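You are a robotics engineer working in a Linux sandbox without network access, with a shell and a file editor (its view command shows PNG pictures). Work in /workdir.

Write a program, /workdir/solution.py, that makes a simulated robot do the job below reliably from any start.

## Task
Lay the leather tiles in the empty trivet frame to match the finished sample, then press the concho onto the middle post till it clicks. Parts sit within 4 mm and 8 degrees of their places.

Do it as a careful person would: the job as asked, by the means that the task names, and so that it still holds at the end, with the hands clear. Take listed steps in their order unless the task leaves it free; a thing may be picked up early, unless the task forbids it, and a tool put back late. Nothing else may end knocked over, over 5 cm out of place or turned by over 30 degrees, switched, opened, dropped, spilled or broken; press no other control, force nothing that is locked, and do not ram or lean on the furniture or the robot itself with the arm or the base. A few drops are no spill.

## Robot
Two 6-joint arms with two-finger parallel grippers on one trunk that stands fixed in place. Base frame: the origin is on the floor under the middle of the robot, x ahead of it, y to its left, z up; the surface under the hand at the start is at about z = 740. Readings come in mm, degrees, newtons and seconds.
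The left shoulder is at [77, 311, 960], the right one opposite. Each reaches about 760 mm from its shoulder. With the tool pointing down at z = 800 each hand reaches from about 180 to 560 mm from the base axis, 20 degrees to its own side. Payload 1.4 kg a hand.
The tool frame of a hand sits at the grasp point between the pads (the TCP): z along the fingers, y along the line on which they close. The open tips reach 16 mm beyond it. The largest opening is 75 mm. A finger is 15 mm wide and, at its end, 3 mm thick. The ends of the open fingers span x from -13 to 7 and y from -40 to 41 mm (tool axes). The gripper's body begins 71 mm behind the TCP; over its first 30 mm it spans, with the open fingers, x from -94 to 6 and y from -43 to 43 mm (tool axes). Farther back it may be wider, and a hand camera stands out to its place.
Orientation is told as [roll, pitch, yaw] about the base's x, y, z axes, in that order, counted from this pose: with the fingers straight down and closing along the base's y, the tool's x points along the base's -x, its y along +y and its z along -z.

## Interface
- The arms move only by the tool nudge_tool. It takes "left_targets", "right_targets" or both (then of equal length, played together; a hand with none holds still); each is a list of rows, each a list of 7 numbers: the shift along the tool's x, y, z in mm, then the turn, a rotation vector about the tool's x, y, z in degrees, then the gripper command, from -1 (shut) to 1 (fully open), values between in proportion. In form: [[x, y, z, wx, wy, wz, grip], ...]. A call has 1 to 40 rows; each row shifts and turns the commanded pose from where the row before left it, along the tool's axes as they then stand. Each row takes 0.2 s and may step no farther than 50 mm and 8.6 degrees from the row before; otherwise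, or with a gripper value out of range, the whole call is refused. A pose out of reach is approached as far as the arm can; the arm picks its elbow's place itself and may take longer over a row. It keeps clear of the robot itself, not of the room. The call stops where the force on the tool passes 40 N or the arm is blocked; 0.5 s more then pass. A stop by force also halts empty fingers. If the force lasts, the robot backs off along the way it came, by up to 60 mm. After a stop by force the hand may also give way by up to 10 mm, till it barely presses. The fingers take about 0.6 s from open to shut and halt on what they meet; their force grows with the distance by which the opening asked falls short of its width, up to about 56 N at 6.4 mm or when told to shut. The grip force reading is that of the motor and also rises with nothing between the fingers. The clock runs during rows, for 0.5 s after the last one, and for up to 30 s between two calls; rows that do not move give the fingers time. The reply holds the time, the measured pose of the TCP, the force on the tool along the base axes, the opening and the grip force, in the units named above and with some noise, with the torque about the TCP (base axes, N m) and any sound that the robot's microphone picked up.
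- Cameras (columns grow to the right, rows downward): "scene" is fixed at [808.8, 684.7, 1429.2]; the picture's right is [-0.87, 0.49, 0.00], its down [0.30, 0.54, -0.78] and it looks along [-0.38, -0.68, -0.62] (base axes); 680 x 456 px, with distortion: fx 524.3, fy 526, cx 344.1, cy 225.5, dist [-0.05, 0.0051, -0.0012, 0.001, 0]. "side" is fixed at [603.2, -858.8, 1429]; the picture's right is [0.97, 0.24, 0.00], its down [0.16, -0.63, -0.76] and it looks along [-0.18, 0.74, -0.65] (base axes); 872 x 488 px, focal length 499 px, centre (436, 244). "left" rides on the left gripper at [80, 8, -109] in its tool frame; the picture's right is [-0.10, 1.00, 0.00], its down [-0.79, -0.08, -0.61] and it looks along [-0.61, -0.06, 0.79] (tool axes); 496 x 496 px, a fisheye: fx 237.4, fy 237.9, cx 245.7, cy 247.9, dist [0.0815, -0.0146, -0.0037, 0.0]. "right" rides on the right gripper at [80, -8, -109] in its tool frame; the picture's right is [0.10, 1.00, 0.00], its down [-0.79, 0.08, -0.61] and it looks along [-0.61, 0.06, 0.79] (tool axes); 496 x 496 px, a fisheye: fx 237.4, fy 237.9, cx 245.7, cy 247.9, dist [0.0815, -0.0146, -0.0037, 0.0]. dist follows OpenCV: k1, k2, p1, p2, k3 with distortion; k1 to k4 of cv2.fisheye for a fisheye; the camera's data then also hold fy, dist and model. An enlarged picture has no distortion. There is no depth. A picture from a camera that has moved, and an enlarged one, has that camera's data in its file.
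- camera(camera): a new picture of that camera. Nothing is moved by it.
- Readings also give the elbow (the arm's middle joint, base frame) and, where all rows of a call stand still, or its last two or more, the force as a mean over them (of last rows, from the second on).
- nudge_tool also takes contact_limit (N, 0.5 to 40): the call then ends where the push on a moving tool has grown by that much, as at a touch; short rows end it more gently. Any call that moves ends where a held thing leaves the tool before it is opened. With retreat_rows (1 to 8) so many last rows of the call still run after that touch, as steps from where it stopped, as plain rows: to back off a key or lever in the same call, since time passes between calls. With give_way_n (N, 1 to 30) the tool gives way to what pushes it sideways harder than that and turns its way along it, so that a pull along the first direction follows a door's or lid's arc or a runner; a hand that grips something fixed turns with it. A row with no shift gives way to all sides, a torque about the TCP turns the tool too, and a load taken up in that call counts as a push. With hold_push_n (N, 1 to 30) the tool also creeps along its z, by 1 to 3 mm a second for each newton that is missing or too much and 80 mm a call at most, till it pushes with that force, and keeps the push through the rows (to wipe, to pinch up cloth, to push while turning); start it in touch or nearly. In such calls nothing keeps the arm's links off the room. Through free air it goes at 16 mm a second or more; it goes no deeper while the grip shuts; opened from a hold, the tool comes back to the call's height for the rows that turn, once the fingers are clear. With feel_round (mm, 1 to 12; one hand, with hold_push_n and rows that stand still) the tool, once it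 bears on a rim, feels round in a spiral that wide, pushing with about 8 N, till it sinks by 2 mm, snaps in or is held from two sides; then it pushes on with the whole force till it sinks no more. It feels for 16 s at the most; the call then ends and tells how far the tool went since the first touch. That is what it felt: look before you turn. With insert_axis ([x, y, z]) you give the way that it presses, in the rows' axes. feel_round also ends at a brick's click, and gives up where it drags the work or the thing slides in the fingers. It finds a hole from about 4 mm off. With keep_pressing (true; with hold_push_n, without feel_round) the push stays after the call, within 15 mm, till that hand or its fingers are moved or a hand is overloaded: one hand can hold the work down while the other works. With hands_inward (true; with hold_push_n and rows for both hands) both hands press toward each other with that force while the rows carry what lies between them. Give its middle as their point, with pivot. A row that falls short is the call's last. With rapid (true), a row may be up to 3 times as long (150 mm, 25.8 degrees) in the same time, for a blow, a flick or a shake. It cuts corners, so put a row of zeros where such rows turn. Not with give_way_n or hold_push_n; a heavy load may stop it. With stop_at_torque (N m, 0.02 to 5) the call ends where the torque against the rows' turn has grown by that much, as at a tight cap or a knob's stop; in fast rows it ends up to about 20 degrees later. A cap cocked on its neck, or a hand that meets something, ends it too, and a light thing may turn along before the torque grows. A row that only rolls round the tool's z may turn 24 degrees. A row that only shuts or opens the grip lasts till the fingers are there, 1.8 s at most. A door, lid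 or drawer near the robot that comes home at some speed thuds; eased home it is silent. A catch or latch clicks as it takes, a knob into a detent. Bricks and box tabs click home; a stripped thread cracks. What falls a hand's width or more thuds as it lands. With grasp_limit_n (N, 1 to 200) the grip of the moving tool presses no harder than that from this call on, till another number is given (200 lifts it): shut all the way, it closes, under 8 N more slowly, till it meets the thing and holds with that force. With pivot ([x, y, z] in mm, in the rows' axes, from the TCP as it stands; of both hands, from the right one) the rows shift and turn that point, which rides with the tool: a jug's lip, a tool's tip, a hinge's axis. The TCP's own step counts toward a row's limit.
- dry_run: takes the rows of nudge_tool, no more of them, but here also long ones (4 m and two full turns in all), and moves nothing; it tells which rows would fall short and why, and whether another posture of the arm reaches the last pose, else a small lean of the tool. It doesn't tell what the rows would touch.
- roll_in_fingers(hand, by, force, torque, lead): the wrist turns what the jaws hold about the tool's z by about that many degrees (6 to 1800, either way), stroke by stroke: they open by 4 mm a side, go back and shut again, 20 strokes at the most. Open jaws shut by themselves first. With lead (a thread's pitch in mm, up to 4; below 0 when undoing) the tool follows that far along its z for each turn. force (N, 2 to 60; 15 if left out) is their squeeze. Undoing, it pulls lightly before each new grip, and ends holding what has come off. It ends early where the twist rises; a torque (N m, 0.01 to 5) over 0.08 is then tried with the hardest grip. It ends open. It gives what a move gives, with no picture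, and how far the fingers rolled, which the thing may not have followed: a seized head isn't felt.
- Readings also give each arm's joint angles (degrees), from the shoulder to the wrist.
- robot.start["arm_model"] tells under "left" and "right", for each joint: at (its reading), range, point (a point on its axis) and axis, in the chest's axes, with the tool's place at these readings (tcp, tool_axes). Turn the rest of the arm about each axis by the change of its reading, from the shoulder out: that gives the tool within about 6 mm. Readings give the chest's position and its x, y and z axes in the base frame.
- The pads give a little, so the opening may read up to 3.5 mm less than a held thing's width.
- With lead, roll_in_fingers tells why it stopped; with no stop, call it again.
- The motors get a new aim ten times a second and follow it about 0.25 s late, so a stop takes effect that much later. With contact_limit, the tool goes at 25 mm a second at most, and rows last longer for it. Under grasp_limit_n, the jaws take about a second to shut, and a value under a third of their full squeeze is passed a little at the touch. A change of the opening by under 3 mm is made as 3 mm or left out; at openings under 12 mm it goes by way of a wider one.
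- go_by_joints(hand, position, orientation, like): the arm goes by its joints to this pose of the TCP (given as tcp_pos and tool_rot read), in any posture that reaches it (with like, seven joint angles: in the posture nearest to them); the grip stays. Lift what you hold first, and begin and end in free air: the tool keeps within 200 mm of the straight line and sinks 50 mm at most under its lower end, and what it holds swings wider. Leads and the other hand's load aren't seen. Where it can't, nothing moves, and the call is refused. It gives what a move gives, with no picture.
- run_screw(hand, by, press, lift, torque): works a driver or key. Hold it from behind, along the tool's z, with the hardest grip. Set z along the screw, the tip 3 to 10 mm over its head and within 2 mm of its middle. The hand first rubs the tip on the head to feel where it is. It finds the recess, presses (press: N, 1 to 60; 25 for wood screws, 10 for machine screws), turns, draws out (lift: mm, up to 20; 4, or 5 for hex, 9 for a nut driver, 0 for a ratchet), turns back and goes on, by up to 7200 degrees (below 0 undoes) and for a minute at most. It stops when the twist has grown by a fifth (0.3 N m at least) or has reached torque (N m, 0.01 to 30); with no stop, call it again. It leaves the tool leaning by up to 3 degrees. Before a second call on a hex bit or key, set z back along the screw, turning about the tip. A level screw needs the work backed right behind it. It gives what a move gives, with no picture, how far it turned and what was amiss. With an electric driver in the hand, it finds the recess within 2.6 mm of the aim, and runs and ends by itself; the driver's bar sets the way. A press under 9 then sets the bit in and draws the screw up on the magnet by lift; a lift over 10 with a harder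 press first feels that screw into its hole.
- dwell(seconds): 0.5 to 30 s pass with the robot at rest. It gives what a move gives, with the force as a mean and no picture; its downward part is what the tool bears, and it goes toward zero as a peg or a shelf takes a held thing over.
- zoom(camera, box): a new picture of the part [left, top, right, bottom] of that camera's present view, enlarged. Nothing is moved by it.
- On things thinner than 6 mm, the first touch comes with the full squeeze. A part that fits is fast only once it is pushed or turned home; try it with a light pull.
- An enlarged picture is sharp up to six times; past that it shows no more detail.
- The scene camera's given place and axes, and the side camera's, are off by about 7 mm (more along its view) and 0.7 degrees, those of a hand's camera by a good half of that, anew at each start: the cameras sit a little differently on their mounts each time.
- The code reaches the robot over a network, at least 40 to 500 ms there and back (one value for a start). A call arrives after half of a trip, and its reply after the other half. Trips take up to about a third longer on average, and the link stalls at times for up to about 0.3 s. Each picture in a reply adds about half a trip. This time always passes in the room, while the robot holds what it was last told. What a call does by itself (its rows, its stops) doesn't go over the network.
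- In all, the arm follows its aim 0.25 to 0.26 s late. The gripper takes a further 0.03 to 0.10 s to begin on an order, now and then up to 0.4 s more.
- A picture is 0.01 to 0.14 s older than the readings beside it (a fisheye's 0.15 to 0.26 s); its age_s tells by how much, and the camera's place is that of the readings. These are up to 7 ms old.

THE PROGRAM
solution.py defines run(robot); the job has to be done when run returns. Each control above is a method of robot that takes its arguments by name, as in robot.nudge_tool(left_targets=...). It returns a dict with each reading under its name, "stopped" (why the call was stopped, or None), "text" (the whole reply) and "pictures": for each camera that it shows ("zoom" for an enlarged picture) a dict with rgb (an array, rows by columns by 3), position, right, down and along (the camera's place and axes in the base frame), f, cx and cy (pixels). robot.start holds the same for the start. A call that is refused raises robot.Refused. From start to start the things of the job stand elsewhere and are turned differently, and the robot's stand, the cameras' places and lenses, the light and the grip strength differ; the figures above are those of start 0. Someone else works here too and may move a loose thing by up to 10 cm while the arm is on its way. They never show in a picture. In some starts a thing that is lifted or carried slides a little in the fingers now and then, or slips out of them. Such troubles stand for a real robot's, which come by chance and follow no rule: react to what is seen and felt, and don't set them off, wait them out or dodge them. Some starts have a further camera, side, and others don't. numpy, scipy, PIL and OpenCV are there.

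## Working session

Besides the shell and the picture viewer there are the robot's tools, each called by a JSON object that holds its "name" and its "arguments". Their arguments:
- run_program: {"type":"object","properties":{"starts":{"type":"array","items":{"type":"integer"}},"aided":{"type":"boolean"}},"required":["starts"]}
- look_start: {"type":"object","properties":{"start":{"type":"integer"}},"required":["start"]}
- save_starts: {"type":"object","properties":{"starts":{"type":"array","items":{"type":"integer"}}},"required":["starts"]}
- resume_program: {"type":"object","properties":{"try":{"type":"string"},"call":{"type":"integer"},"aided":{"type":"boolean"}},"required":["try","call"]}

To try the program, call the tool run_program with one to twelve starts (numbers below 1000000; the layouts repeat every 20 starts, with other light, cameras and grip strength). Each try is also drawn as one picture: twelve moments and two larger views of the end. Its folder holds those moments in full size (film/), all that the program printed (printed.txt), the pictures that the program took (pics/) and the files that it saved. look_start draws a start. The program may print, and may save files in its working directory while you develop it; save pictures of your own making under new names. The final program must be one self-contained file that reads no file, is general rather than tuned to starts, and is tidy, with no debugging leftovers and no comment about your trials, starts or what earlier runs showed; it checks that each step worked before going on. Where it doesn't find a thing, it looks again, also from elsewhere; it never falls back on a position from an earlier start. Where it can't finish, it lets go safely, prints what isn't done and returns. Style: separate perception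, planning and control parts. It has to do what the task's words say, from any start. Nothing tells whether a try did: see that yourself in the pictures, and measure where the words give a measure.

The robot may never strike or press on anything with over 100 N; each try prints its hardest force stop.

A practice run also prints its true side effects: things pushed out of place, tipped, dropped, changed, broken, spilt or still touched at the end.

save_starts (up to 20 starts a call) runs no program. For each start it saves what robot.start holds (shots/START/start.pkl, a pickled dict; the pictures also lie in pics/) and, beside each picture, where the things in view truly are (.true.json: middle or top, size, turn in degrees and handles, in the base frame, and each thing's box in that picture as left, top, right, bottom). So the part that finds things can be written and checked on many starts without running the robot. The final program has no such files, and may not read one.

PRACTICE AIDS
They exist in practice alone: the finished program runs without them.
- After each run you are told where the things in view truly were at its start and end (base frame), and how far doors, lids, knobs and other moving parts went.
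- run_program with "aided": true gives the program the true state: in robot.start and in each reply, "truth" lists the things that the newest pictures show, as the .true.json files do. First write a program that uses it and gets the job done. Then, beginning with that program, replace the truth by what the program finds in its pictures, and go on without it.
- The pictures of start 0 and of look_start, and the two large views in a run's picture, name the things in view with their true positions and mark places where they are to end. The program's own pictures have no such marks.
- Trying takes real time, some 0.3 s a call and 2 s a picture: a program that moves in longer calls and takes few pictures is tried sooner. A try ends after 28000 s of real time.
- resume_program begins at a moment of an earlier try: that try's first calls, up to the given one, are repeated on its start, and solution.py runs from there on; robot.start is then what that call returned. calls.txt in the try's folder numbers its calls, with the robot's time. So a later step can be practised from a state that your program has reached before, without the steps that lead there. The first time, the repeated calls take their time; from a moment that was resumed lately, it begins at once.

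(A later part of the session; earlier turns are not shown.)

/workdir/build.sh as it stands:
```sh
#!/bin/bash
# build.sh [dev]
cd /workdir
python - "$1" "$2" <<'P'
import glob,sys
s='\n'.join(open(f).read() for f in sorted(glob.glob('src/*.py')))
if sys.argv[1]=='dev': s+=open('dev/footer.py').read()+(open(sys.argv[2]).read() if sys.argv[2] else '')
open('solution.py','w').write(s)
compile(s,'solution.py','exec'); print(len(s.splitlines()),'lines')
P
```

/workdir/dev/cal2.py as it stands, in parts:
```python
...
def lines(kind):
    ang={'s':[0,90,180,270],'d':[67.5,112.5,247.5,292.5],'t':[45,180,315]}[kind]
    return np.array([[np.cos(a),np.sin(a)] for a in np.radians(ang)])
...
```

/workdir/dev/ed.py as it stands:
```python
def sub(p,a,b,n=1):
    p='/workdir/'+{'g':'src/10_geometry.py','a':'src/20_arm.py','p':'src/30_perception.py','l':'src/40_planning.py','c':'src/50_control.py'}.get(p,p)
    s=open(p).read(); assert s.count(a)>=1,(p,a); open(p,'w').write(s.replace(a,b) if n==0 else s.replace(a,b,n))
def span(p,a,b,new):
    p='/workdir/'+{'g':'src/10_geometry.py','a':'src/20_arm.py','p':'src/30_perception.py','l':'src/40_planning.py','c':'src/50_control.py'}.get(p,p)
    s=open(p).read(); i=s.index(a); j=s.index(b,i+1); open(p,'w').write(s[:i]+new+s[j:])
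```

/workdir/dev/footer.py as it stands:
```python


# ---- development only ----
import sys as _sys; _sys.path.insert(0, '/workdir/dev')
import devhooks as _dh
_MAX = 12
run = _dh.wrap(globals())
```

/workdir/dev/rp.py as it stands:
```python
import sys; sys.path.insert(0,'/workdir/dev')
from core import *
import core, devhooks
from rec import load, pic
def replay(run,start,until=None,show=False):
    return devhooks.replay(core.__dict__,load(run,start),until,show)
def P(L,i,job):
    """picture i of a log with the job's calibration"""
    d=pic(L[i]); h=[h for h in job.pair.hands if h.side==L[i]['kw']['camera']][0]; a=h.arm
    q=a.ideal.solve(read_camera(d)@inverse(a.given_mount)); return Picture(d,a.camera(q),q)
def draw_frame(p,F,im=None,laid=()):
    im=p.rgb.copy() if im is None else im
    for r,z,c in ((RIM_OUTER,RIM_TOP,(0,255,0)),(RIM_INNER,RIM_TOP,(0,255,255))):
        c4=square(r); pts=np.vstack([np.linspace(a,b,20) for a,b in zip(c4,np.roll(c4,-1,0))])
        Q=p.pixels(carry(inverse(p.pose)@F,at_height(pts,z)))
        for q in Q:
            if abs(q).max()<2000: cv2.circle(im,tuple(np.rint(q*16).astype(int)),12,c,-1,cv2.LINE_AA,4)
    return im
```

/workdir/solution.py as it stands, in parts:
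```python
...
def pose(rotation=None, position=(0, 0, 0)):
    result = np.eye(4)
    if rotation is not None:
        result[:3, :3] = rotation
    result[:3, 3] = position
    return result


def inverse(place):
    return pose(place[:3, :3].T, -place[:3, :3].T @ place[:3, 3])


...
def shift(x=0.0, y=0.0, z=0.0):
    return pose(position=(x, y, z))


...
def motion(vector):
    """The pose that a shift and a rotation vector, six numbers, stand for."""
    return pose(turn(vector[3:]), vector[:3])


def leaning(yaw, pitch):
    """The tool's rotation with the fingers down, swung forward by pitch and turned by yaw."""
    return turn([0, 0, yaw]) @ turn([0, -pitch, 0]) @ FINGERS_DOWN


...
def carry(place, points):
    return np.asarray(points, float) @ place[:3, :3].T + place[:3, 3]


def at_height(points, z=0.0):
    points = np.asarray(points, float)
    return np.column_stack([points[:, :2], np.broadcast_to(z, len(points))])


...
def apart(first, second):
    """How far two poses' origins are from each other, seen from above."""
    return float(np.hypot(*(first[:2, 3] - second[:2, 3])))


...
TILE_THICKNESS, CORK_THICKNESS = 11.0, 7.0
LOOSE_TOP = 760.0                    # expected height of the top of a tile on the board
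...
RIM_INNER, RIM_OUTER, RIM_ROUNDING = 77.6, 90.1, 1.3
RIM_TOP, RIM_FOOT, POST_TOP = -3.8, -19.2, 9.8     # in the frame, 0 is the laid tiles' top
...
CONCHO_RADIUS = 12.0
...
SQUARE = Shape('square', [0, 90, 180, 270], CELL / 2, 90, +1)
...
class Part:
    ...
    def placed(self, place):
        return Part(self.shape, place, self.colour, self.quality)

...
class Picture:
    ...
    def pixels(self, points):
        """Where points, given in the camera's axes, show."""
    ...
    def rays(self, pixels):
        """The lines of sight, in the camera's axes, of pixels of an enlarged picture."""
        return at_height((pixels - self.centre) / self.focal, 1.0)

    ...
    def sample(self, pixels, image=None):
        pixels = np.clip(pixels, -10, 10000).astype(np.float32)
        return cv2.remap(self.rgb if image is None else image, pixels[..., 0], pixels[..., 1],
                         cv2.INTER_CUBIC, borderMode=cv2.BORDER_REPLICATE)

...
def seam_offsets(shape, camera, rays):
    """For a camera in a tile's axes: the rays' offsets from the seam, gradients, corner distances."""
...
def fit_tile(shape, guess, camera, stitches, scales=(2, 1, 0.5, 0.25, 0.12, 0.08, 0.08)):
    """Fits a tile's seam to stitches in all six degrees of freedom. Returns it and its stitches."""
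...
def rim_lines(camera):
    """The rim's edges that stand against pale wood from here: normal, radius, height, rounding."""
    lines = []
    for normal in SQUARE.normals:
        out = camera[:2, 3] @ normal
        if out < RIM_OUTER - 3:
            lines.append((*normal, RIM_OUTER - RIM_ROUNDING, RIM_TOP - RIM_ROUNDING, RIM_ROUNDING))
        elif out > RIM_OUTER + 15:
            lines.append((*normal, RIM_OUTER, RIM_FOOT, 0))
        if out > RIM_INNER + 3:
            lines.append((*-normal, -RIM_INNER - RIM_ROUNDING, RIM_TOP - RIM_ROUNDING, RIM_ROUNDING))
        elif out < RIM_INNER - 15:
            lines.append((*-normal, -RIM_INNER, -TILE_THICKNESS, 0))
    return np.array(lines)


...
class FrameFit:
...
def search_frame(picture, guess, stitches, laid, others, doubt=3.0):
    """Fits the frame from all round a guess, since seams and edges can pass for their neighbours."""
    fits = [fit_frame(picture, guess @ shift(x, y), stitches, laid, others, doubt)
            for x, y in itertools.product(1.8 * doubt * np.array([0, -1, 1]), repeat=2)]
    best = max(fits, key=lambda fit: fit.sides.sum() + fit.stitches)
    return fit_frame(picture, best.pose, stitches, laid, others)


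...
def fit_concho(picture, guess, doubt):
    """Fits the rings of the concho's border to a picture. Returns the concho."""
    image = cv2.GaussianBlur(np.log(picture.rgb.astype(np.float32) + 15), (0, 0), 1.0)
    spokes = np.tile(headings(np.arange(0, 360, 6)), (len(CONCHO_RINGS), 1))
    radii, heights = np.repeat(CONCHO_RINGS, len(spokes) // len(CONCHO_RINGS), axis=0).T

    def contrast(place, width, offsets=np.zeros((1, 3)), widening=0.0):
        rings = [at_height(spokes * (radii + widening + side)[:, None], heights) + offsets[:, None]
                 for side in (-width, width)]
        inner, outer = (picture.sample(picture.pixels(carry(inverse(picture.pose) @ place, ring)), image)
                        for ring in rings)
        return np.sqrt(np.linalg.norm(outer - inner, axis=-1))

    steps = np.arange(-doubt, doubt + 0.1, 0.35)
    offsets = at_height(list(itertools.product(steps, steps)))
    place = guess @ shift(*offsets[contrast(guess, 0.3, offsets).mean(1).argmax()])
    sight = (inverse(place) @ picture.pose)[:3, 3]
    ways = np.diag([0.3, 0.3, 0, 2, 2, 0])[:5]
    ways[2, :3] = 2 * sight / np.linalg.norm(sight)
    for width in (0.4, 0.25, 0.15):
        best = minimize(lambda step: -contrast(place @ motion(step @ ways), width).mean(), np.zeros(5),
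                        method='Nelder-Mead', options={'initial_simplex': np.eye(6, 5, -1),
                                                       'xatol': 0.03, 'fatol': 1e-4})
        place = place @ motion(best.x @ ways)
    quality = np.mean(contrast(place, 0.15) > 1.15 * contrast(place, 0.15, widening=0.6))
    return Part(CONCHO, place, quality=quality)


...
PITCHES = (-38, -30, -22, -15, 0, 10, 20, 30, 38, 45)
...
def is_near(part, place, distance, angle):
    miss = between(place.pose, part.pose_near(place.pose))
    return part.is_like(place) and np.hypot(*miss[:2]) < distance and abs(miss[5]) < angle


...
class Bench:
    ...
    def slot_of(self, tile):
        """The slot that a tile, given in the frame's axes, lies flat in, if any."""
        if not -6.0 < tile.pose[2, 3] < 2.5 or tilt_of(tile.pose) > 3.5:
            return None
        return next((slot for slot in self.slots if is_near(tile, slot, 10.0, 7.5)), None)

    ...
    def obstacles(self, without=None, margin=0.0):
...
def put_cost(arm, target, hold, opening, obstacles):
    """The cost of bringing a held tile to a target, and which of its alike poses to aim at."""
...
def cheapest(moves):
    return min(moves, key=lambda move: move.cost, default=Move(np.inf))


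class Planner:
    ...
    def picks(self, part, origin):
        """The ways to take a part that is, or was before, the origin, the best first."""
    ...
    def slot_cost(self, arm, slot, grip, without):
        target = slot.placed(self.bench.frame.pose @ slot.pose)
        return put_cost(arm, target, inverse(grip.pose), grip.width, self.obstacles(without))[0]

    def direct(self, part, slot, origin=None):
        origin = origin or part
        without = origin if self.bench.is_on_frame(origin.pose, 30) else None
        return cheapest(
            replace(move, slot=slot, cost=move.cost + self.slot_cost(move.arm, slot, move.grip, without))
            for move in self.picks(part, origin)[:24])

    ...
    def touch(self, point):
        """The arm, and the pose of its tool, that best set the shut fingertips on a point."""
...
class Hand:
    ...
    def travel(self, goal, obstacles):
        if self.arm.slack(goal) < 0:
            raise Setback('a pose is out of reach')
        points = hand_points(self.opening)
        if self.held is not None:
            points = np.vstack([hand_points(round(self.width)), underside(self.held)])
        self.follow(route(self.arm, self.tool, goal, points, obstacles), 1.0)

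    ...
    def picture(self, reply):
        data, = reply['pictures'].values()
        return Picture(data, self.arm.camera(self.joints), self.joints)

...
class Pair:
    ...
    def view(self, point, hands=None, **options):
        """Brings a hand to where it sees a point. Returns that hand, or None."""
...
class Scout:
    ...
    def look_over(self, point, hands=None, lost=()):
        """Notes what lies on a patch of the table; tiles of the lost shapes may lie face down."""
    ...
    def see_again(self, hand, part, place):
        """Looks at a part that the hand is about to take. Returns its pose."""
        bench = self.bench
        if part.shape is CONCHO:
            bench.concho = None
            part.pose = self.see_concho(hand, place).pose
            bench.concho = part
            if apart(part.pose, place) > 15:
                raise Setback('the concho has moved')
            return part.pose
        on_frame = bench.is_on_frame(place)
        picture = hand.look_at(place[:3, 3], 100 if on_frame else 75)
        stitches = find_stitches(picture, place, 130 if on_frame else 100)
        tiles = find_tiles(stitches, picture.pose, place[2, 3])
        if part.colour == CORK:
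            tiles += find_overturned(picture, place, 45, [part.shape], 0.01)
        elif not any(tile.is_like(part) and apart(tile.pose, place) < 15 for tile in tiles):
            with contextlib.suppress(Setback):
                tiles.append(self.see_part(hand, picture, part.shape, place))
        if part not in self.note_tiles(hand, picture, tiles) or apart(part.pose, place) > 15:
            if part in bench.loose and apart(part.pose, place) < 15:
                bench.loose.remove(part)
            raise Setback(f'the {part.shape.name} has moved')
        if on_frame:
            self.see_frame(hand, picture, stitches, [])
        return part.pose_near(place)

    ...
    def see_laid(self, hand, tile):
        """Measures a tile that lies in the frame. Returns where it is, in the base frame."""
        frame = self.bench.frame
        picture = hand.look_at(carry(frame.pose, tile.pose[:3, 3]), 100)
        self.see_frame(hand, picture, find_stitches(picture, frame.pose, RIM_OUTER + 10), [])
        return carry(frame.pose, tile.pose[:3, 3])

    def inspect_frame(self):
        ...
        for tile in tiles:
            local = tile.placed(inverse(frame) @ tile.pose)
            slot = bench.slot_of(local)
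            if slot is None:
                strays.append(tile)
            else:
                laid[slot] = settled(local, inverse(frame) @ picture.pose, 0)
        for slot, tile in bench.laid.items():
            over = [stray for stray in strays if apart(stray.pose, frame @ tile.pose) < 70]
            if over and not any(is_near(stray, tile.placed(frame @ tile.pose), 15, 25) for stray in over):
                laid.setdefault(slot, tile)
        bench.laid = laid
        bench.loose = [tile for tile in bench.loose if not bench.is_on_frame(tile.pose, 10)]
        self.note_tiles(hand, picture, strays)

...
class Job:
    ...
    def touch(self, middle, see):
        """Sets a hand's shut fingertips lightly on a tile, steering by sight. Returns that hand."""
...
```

View /workdir/tmp/a.png

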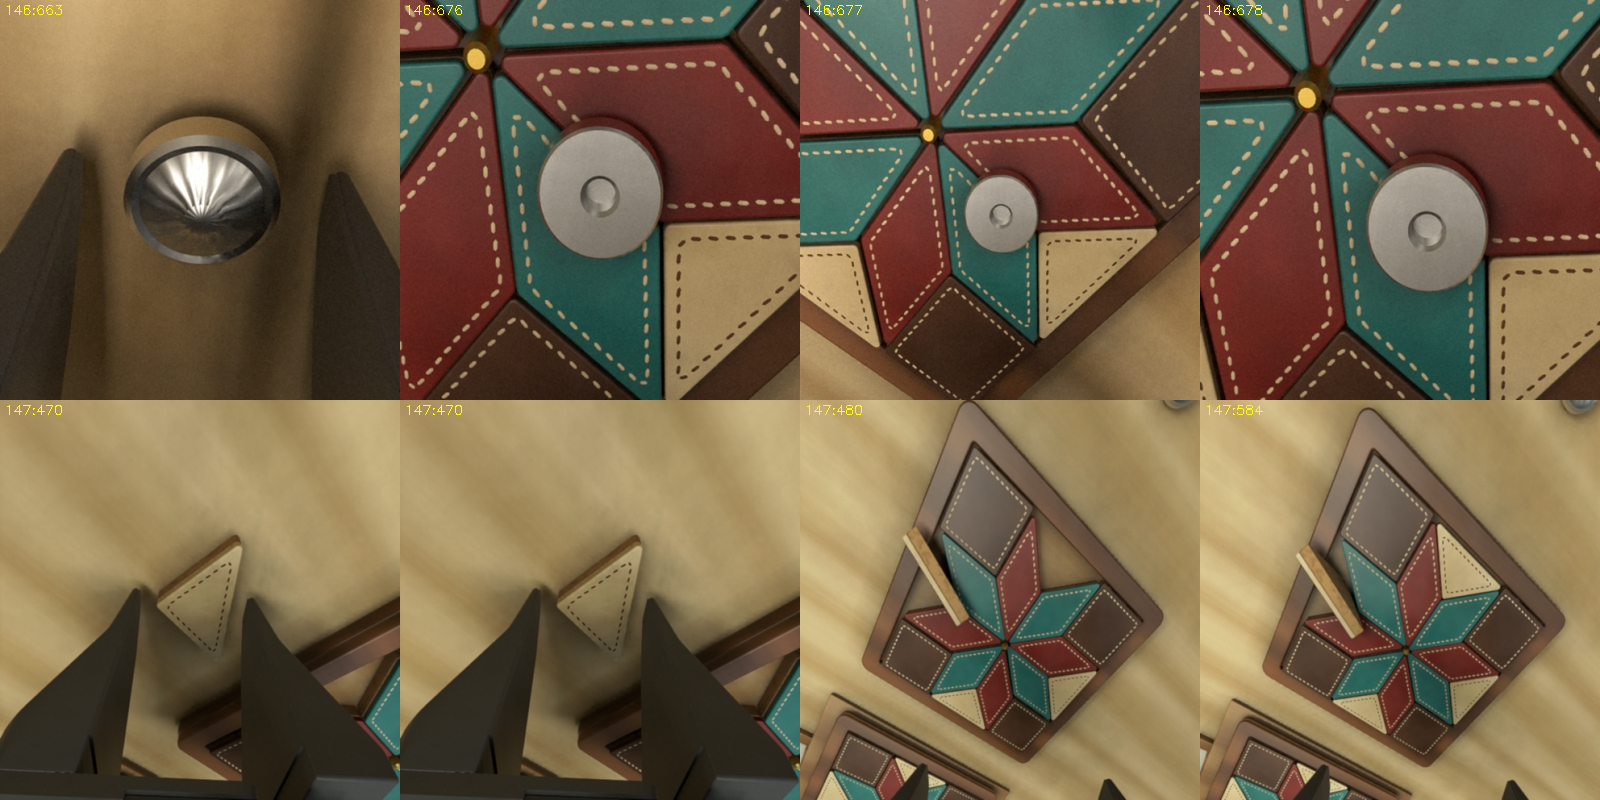

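```bash
cd /workdir && for d in runs/0[012]*_start*; do [ -f $d/trace.txt ] || continue; grep -q "forced drop" $d/trace.txt && continue; n=$(grep -c "^\[.*LAID" $d/trace.txt); [ $n -ge 14 ] || continue; echo "$(basename $d) laid=$n slid=$(grep -c 'NOTE slid' $d/trace.txt) $(grep -B60 -E 'left the fingers|leaves|has left|slipped|left the tool' $d/trace.txt | grep -E 'TAKE|SETBACK' | sed -E 's/\[[0-9]+\] //' | awk '/TAKE/{t=$3} /SETBACK/&&/left|slip/{printf "%s; ", t}')"; done | awk '{print}' | column -c 200 | head -60; grep -h SETBACK runs/02[2-7]*/trace.txt | sed -E 's/\[[0-9]+\] //; s/[0-9]+/N/g' | sort | uniq -c | sort -rn | cut -c1-170
```

```text
     33 SETBACK the concho is not where it was
     12 SETBACK the diamond is not where it should be
      8 SETBACK the tile does not lie in its place
      8 SETBACK the diamond has moved
      5 SETBACK the frame is not where it was
      2 SETBACK the square is not where it should be
      2 SETBACK the square has moved
      2 SETBACK the right hand stopped: stopped in row N (right hand): the held thing left the tool; the commanded pose is now the measured one
      2 SETBACK the concho has left the fingers
      1 SETBACK the triangle is not where it should be
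      1 SETBACK the triangle has moved
      1 SETBACK the tile does not get between its neighbours
      1 SETBACK the left hand stopped: stopped in row N (left hand): the held thing left the tool; the commanded pose is now the measured one
      1 SETBACK the fingers do not get to the diamond
      1 SETBACK a square seems out of placebash: column: command not found
```

```bash
cd /workdir && for d in runs/0[012]*_start*; do [ -f $d/trace.txt ] || continue; grep -q "forced drop" $d/trace.txt && continue; n=$(grep -c "^\[.*LAID" $d/trace.txt); [ $n -ge 14 ] || continue; echo -n "$(basename $d | sed 's/_start/:/') s$(grep -c 'NOTE slid' $d/trace.txt) $(grep -E 'TAKE|SETBACK' $d/trace.txt | sed -E 's/\[[0-9]+\] //' | awk '/TAKE/{t=$3} /SETBACK/&&/left the|slip/{printf "%s ", t}')| "; done; echo; grep -B12 -A6 "concho has left" runs/02[2-7]*/trace.txt | cut -c1-170 | sed 's/runs.//; s/.trace.txt//' | head -60
```

```text
012:3 s0 | 013:0 s0 | 013:15 s0 | 013:3 s0 | 013:8 s0 diamond | 017:0 s1 | 017:3 s0 | 019:14 s13 diamond | 019:19 s16 | 020:101 s1 | 020:102 s0 | 020:104 s2 | 020:105 s1 | 020:106 s1 diamond | 020:107 s0 | 020:108 s1 | 020:109 s0 | 020:110 s1 | 020:113 s2 | 022:110 s0 | 022:111 s0 | 022:112 s0 | 022:114 s1 | 022:115 s0 | 022:116 s0 diamond | 022:117 s0 | 022:118 s0 | 022:119 s0 | 023:101 s0 | 023:119 s0 | 023:120 s0 square | 023:121 s0 | 023:122 s0 | 023:123 s0 diamond | 023:124 s0 | 023:125 s0 | 023:126 s0 | 023:127 s0 | 023:128 s0 | 023:129 s0 | 
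027_start128-[10]   found concho 263.9 42.2 762.2
027_start128-[10]   found concho 263.9 42.2 762.2
027_start128-[10]   found concho 263.9 42.2 762.2
027_start128-[10] TAKE right concho  264 42 762 pitch 0 slot C cost 4
027_start128-[14]   concho 262.9 42.6 762.1 tilt 0.2 q 0.96 d 0.3 1.1 -0.1 -0.5 0.5 0.0
027_start128-[14]   tile 262.9 42.6 762.1 tilt 0.2 q 0.93 d 0.3 1.1 -0.1 -0.5 0.5 0.0 tips -0.0 0.7 21.4
027_start128-[16]   concho 262.4 43.0 762.1 tilt 0.1 q 0.94 d 0.5 0.4 0.1 0.0 -0.0 -0.0
027_start128-[16]   tile 262.4 43.0 762.1 tilt 0.1 q 0.93 d 0.5 0.4 0.1 0.0 -0.0 -0.0 tips -0.1 -0.5 5.6
027_start128-[18]   concho 262.9 43.1 762.1 tilt 0.2 q 0.92 d 0.0 -0.4 -0.1 0.1 0.3 -0.0
027_start128-[18]   tile 262.9 43.1 762.1 tilt 0.2 q 0.93 d 0.0 -0.4 -0.1 0.1 0.3 -0.0 tips -0.4 0.3 -3.5
027_start128-[20]   held w 22.9 of 24.0 F 54.8
027_start128-[23] NOTE DROP -115 10 15 None
027_start128:[25] SETBACK the concho has left the fingers
027_start128-[26]   pinch 3.5
027_start128-[33]   concho 314.1 50.5 756.6 tilt 1.0 q 0.89 d -1.7 -5.0 -5.4 -0.3 0.9 -0.0
027_start128-[33]   found concho 314.1 50.5 756.6
027_start128-[33]   found concho 314.1 50.5 756.6
027_start128-[33]   found concho 314.1 50.5 756.6
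027_start128-[33]   found concho 314.1 50.5 756.6
027_start128-[33] TAKE left concho  314 51 757 pitch 0 slot C cost 4
027_start128-[36]   concho 314.7 52.2 756.2 tilt 0.3 q 0.94 d 0.7 1.7 -0.4 0.4 -0.6 -0.0
027_start128-[36]   tile 314.7 52.2 756.2 tilt 0.3 q 0.89 d 0.7 1.7 -0.4 0.4 -0.6 -0.0 tips 1.5 -2.8 20.8
027_start128-[38]   concho 314.9 52.1 755.8 tilt 0.3 q 0.89 d 0.1 -0.1 -0.4 0.2 -0.2 -0.0
027_start128-[38]   tile 314.9 52.1 755.8 tilt 0.3 q 0.89 d 0.1 -0.1 -0.4 0.2 -0.2 -0.0 tips 0.1 -0.9 6.3
027_start128-[40]   concho 314.2 51.5 755.8 tilt 0.3 q 0.88 d -0.7 -0.6 -0.0 -0.1 -0.3 -0.0
027_start128-[40]   tile 314.2 51.5 755.8 tilt 0.3 q 0.89 d -0.7 -0.6 -0.0 -0.1 -0.3 -0.0 tips -0.5 0.9 -2.6
027_start128-[42]   concho 313.9 51.0 756.0 tilt 0.2 q 0.87 d -0.3 -0.4 0.2 -0.1 0.0 0.0
027_start128-[42]   tile 313.9 51.0 756.0 tilt 0.2 q 0.89 d -0.3 -0.4 0.2 -0.1 0.0 0.0 tips -1.0 1.0 -4.9
027_start128-[44]   held w 22.3 of 24.0 F 53.9
027_start128-[47] NOTE DROP -84 20 12 None
027_start128:[49] SETBACK the concho has left the fingers
027_start128-[50]   pinch 4.9
027_start128-[59] SETBACK the concho is not where it was
027_start128-[65] SETBACK the concho is not where it was
027_start128-[71] SETBACK the concho is not where it was
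027_start128-[80] SETBACK the concho is not where it was
027_start128-[88] SETBACK the concho is not where it was
```

```bash
cd /workdir && ./build.sh && awk 'length>100{n++} length>105{print FILENAME":"FNR": "length} END{print n}' src/*.py; python - <<'E'
import ast,re,collections
s=open('solution.py').read(); t=ast.parse(s)
words=collections.Counter(re.findall(r'[A-Za-z_]\w*',re.sub(r'""".*?"""|#.*','',s,flags=re.S if 0 else 0)))
defs=set()
for n in ast.walk(t):
    if isinstance(n,(ast.FunctionDef,ast.ClassDef)): defs.add(n.name)
    elif isinstance(n,ast.Name) and isinstance(n.ctx,ast.Store): defs.add(n.id)
    elif isinstance(n,ast.Attribute) and isinstance(n.ctx,ast.Store): defs.add(n.attr)
    elif isinstance(n,ast.alias): defs.add((n.asname or n.name).split('.')[0])
print([d for d in defs if words[d]<2])
for f in ast.walk(t):
    if isinstance(f,ast.FunctionDef):
        st={n.id for n in ast.walk(f) if isinstance(n,ast.Name) and isinstance(n.ctx,ast.Store)}|{a.arg for a in f.args.args}
        ld={n.id for n in ast.walk(f) if isinstance(n,ast.Name) and isinstance(n.ctx,ast.Load)}
        u=st-ld-{'_','self'}
        if u: print(f.name,u)
E
awk 'length>100{print FNR": "$0}' solution.py | cut -c1-130
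```

```text
2179 lines
src/30_perception.py:21: 106
src/40_planning.py:374: 110
src/50_control.py:365: 106
src/50_control.py:410: 107
src/50_control.py:528: 107
src/50_control.py:677: 108
src/50_control.py:688: 108
38
['__getitem__', '__len__']
134: CONCHO_RINGS = CONCHO_RADIUS * np.array([[0.8, -0.033], [0.9, 0.0], [1.0, -0.085]])  # radius, height
393:         """Each pixel's brightness and its yellowness, which tells pale wood from the rim in any light."""
502:     """For a camera in a tile's axes: the rays' offsets from the seam, gradients, corner distances."""
666:     """Finds the pattern that some raised tiles belong to. Returns its pose and its tiles' colours."""
672:             fits = [fit_tile(other.shape, centre @ other.pose, camera, stitches)[0] for other in slots]
712:             lines.append((*-normal, -RIM_INNER - RIM_ROUNDING, RIM_TOP - RIM_ROUNDING, RIM_ROUNDING))
733:     rim, dark, pale, wood = (profile[:, wide + k:len(across) - wide + k] for k in (-wide, -2, 2, wide))
780:             weights = np.where(lines[:, 4] > 0, 1, 0.3) / (1 + (offsets / stretch / scale) ** 2) ** 2
802:     """Fits the frame from all round a guess, since seams and edges can pass for their neighbours."""
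814:     own = (np.abs(ranked[:, -1]) < 3) & (ranked[:, -2] < -1.5) & (stitches.thread == tile.shape.thread)
816:     offsets, gradients, _ = seam_offsets(tile.shape, inverse(tile.pose) @ camera, stitches.rays[own])
847:         inner, outer = (picture.sample(picture.pixels(carry(inverse(picture.pose) @ place, ring)), image)
858:         best = minimize(lambda step: -contrast(place @ motion(step @ ways), width).mean(), np.zeros(5),
971:         """The slots whose tiles are missing, or lie farther than some distance from their places."""
1029:     body = [(x, y, z) for x, z in ((-94, -85), (-94, -71), (-81, -51), (-50, -71), (6, -71), (6, -85))
1036:     return carry(tile.pose, at_height(np.vstack([tile.shape.border, [0, 0]]), -tile.shape.thickness))
1060:     for closing, pitch, aside, (pinch, roll) in itertools.product(closings, PITCHES, asides, styles):
1089:     """The cost of a grasp: it has to be in reach and clear, with some points in the camera's view."""
1121:     """The tool's ways to roll a held tile over its end onto a spot, and to topple it if it stands."""
1186:             replace(move, slot=slot, cost=move.cost + self.slot_cost(move.arm, slot, move.grip, without))
1236:         """Overturned tiles and strays on the frame go first, then the star, then the tiles about it."""
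1273:         """The shift that takes a tile which cannot be gripped to its slot, or else into the open."""
1279:         edge, obstacles = carry(tile.pose, at_height(outline, 2 - tile.shape.thickness)), self.obstacles(tile)
1283:             return min(gaps[-1], 15) - np.hypot(*way) / 20 + 10 * min(min(gaps) - min(gaps[0], 1), 0)
1513:             hand.travel(pose(leaning(0, 0), (230, 500 * hand.outward, 1000)), self.bench.obstacles())
1555:         """Measures where the camera sits on the hand, from the fingertips before several grounds."""
1615:                     self.look_over(np.array([x + dx, (y + dy) * hand.outward, LOOSE_TOP]), [hand], lost)
1662:             fit = search_frame(picture, guess, stitches, list(bench.laid.values()), bench.loose, 6.0)
1730:             if over and not any(is_near(stray, tile.placed(frame @ tile.pose), 15, 25) for stray in over):
1775:         glints = [glint for glint in self.glints if glint[0] > 0.1 and apart(glint[1], bench.sample) > 130]
1814:         """Measures the frame and the held part from one pose. Returns the part's pose in the frame."""
1831:             if fit.quality > 0.75 and not self.bench.slot_of(fit.placed(inverse(frame.pose) @ fit.pose)):
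1868:             if np.hypot(*miss[:2]) > 4 or abs(miss[2]) > tolerance + 0.8 or np.abs(miss[3:]).max() > 3:
1893:         cost, place = put_cost(hand.arm, target, hand.held.pose, round(hand.width), self.bench.obstacles())
1908:         """Lowers the held part to a pose right below it, with a shove against the joints' friction."""
1964:         sliding = shift(z=np.clip(rise + 1.5, TILE_THICKNESS + 0.65 * RIM_TOP, TILE_THICKNESS - 1.6))
2042:         hand = self.touch(tile.pose[:3, 3], lambda hand: self.scout.see_again(hand, tile, tile.pose)[:3, 3])
2053:         hand = self.touch(carry(frame.pose, tile.pose[:3, 3]), lambda hand: self.scout.see_laid(hand, tile))
```

```bash
cd /workdir && cp solution.py tmp/before_tidy.py && cp -r src tmp/src_041 && python - <<'E'
import sys; sys.path.insert(0,'dev')
from ed import *
S=[
('g',"CONCHO_RINGS = CONCHO_RADIUS * np.array([[0.8, -0.033], [0.9, 0.0], [1.0, -0.085]])  # radius, height",
     "CONCHO_RINGS = CONCHO_RADIUS * np.array([[0.8, -0.033], [0.9, 0], [1, -0.085]])    # radius, height"),
('p',"Each pixel's brightness and its yellowness, which tells pale wood from the rim in any light.","Each pixel's brightness, and its yellowness, which tells pale wood from the rim."),
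('p',"For a camera in a tile's axes: the rays' offsets from the seam, gradients, corner distances.","For a camera in a tile's axes: rays' offsets from the seam, gradients, corner distances."),
('p',"Finds the pattern that some raised tiles belong to. Returns its pose and its tiles' colours.","Finds the pattern that some raised tiles belong to. Returns its pose and its colours."),
('p',"            fits = [fit_tile(other.shape, centre @ other.pose, camera, stitches)[0] for other in slots]",
     "            fits = [fit_tile(other.shape, centre @ other.pose, camera, stitches)[0]\n                    for other in slots]"),
('p','''    lines = []
    for normal in SQUARE.normals:''','''    lines, crest = [], (RIM_TOP - RIM_ROUNDING, RIM_ROUNDING)
    for normal in SQUARE.normals:'''),
('p',"RIM_OUTER - RIM_ROUNDING, RIM_TOP - RIM_ROUNDING, RIM_ROUNDING))","RIM_OUTER - RIM_ROUNDING, *crest))"),
('p',"-RIM_INNER - RIM_ROUNDING, RIM_TOP - RIM_ROUNDING, RIM_ROUNDING))","-RIM_INNER - RIM_ROUNDING, *crest))"),
('p',"len(across) - wide + k] for k in (-wide, -2, 2, wide))","len(across) - wide + k]\n                             for k in (-wide, -2, 2, wide))"),
('p','''            weights = np.where(lines[:, 4] > 0, 1, 0.3) / (1 + (offsets / stretch / scale) ** 2) ** 2
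            weights = weights / stretch ** 2
''','''            weights = np.where(lines[:, 4] > 0, 1, 0.3) / stretch ** 2
            weights = weights / (1 + (offsets / stretch / scale) ** 2) ** 2
'''),
('p',"Fits the frame from all round a guess, since seams and edges can pass for their neighbours.","Fits the frame from all round a guess, as seams and edges can pass for their neighbours."),
('p',"    own = (np.abs(ranked[:, -1]) < 3) & (ranked[:, -2] < -1.5) & (stitches.thread == tile.shape.thread)\n",
     "    own = (np.abs(ranked[:, -1]) < 3) & (ranked[:, -2] < -1.5)\n    own &= stitches.thread == tile.shape.thread\n"),
('p',"seam_offsets(tile.shape, inverse(tile.pose) @ camera, stitches.rays[own])","seam_offsets(tile.shape, inverse(tile.pose) @ camera,\n                                         stitches.rays[own])"),
('p','''        inner, outer = (picture.sample(picture.pixels(carry(inverse(picture.pose) @ place, ring)), image)
                        for ring in rings)''','''        local = inverse(picture.pose) @ place
        inner, outer = (picture.sample(picture.pixels(carry(local, ring)), image) for ring in rings)'''),
('p','''    for width in (0.4, 0.25, 0.15):
        best = minimize(lambda step: -contrast(place @ motion(step @ ways), width).mean(), np.zeros(5),
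                        method='Nelder-Mead', options={'initial_simplex': np.eye(6, 5, -1),
                                                       'xatol': 0.03, 'fatol': 1e-4})''',
'''    options = {'initial_simplex': np.eye(6, 5, -1), 'xatol': 0.03, 'fatol': 1e-4}
    for width in (0.4, 0.25, 0.15):
        best = minimize(lambda step: -contrast(place @ motion(step @ ways), width).mean(),
                        np.zeros(5), method='Nelder-Mead', options=options)'''),
('l',"The slots whose tiles are missing, or lie farther than some distance from their places.","The slots whose tiles are missing, or lie more than some distance from their places."),
('l','''    body = [(x, y, z) for x, z in ((-94, -85), (-94, -71), (-81, -51), (-50, -71), (6, -71), (6, -85))
            for y in (-43, -22, 0, 22, 43)]''','''    profile = ((-94, -85), (-94, -71), (-81, -51), (-50, -71), (6, -71), (6, -85))
    body = [(x, y, z) for x, z in profile for y in (-43, -22, 0, 22, 43)]'''),
('l',"    return carry(tile.pose, at_height(np.vstack([tile.shape.border, [0, 0]]), -tile.shape.thickness))",
     "    points = np.vstack([tile.shape.border, [0, 0]])\n    return carry(tile.pose, at_height(points, -tile.shape.thickness))"),
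('l',"    for closing, pitch, aside, (pinch, roll) in itertools.product(closings, PITCHES, asides, styles):\n",
     "    for closing, pitch, aside, style in itertools.product(closings, PITCHES, asides, styles):\n        pinch, roll = style\n"),
('l',"The cost of a grasp: it has to be in reach and clear, with some points in the camera's view.","The cost of a grasp: it has to be in reach and clear, with some points in sight."),
('l',"The tool's ways to roll a held tile over its end onto a spot, and to topple it if it stands.","The tool's ways to roll a held tile over its end at a spot, and to topple it if need be."),
('l','''        return cheapest(
            replace(move, slot=slot, cost=move.cost + self.slot_cost(move.arm, slot, move.grip, without))
            for move in self.picks(part, origin)[:24])''','''        return cheapest(replace(move, slot=slot,
                                cost=move.cost + self.slot_cost(move.arm, slot, move.grip, without))
                        for move in self.picks(part, origin)[:24])'''),
('l',"Overturned tiles and strays on the frame go first, then the star, then the tiles about it.","Overturned tiles and strays on the frame go first, then the star, then the others."),
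('l',"The shift that takes a tile which cannot be gripped to its slot, or else into the open.","The shift that takes a tile which cannot be gripped to its slot, or into the open."),
('l',"        edge, obstacles = carry(tile.pose, at_height(outline, 2 - tile.shape.thickness)), self.obstacles(tile)",
     "        edge = carry(tile.pose, at_height(outline, 2 - tile.shape.thickness))\n        obstacles = self.obstacles(tile)"),
('l',"            return min(gaps[-1], 15) - np.hypot(*way) / 20 + 10 * min(min(gaps) - min(gaps[0], 1), 0)",
     "            rubbing = max(min(gaps[0], 1) - min(gaps), 0)\n            return min(gaps[-1], 15) - np.hypot(*way) / 20 - 10 * rubbing"),
('c',"            hand.travel(pose(leaning(0, 0), (230, 500 * hand.outward, 1000)), self.bench.obstacles())",
     "            aside = pose(leaning(0, 0), (230, 500 * hand.outward, 1000))\n            hand.travel(aside, self.bench.obstacles())"),
('c',"Measures where the camera sits on the hand, from the fingertips before several grounds.","Measures where the camera sits on the hand, from the fingertips on several grounds."),
('c',"                    self.look_over(np.array([x + dx, (y + dy) * hand.outward, LOOSE_TOP]), [hand], lost)",
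     "                    point = np.array([x + dx, (y + dy) * hand.outward, LOOSE_TOP])\n                    self.look_over(point, [hand], lost)"),
('c','''        bench = self.bench
        for swing in (0, 35, -35):''','''        bench, laid = self.bench, list(self.bench.laid.values())
        for swing in (0, 35, -35):'''),
('c',"search_frame(picture, guess, stitches, list(bench.laid.values()), bench.loose, 6.0)","search_frame(picture, guess, stitches, laid, bench.loose, 6.0)"),
('c','''            over = [stray for stray in strays if apart(stray.pose, frame @ tile.pose) < 70]
            if over and not any(is_near(stray, tile.placed(frame @ tile.pose), 15, 25) for stray in over):
                laid.setdefault(slot, tile)''','''            before = tile.placed(frame @ tile.pose)
            covers = [stray for stray in strays if apart(stray.pose, before.pose) < 70]
            if covers and not any(is_near(stray, before, 15, 25) for stray in covers):
                laid.setdefault(slot, tile)     # it is merely hidden'''),
('c',"        glints = [glint for glint in self.glints if glint[0] > 0.1 and apart(glint[1], bench.sample) > 130]",
     "        glints = [(score, place) for score, place in self.glints\n                  if score > 0.1 and apart(place, bench.sample) > 130]"),
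('c',"Measures the frame and the held part from one pose. Returns the part's pose in the frame.","Measures the frame and the held part together. Returns the part's pose in the frame."),
('c',"            if fit.quality > 0.75 and not self.bench.slot_of(fit.placed(inverse(frame.pose) @ fit.pose)):",
     "            local = fit.placed(inverse(frame.pose) @ fit.pose)\n            if fit.quality > 0.75 and not self.bench.slot_of(local):"),
('c',"            if np.hypot(*miss[:2]) > 4 or abs(miss[2]) > tolerance + 0.8 or np.abs(miss[3:]).max() > 3:",
     "            if np.hypot(*miss[:2]) > 4 or abs(miss[2]) > tolerance + 0.8 or max(abs(miss[3:])) > 3:"),
('c',"put_cost(hand.arm, target, hand.held.pose, round(hand.width), self.bench.obstacles())","put_cost(hand.arm, target, hand.held.pose, round(hand.width),\n                               self.bench.obstacles())"),
('c',"Lowers the held part to a pose right below it, with a shove against the joints' friction.","Lowers the held part to a pose right below, with a shove against the joints' friction."),
('c',"        sliding = shift(z=np.clip(rise + 1.5, TILE_THICKNESS + 0.65 * RIM_TOP, TILE_THICKNESS - 1.6))",
     "        over_rim, between_tiles = TILE_THICKNESS + 0.65 * RIM_TOP, TILE_THICKNESS - 1.6\n        sliding = shift(z=np.clip(rise + 1.5, over_rim, between_tiles))"),
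('c',"self.touch(tile.pose[:3, 3], lambda hand: self.scout.see_again(hand, tile, tile.pose)[:3, 3])","self.touch(tile.pose[:3, 3],\n                          lambda hand: self.scout.see_again(hand, tile, tile.pose)[:3, 3])"),
('c',"self.touch(carry(frame.pose, tile.pose[:3, 3]), lambda hand: self.scout.see_laid(hand, tile))","self.touch(carry(frame.pose, tile.pose[:3, 3]),\n                          lambda hand: self.scout.see_laid(hand, tile))"),
]
for p,a,b in S: sub(p,a,b)
E
./build.sh; awk 'length>100{print FNR": "$0}' solution.py; ./build.sh dev; python - <<'E'
import sys,time; sys.path.insert(0,'/workdir/dev')
from rp import *
t=time.time(); j=replay(41,144,200); print(len(j.bench.loose),len(j.bench.laid),time.time()-t)
E
```

```text
2196 lines
2203 lines
13 2 29.654973030090332
```

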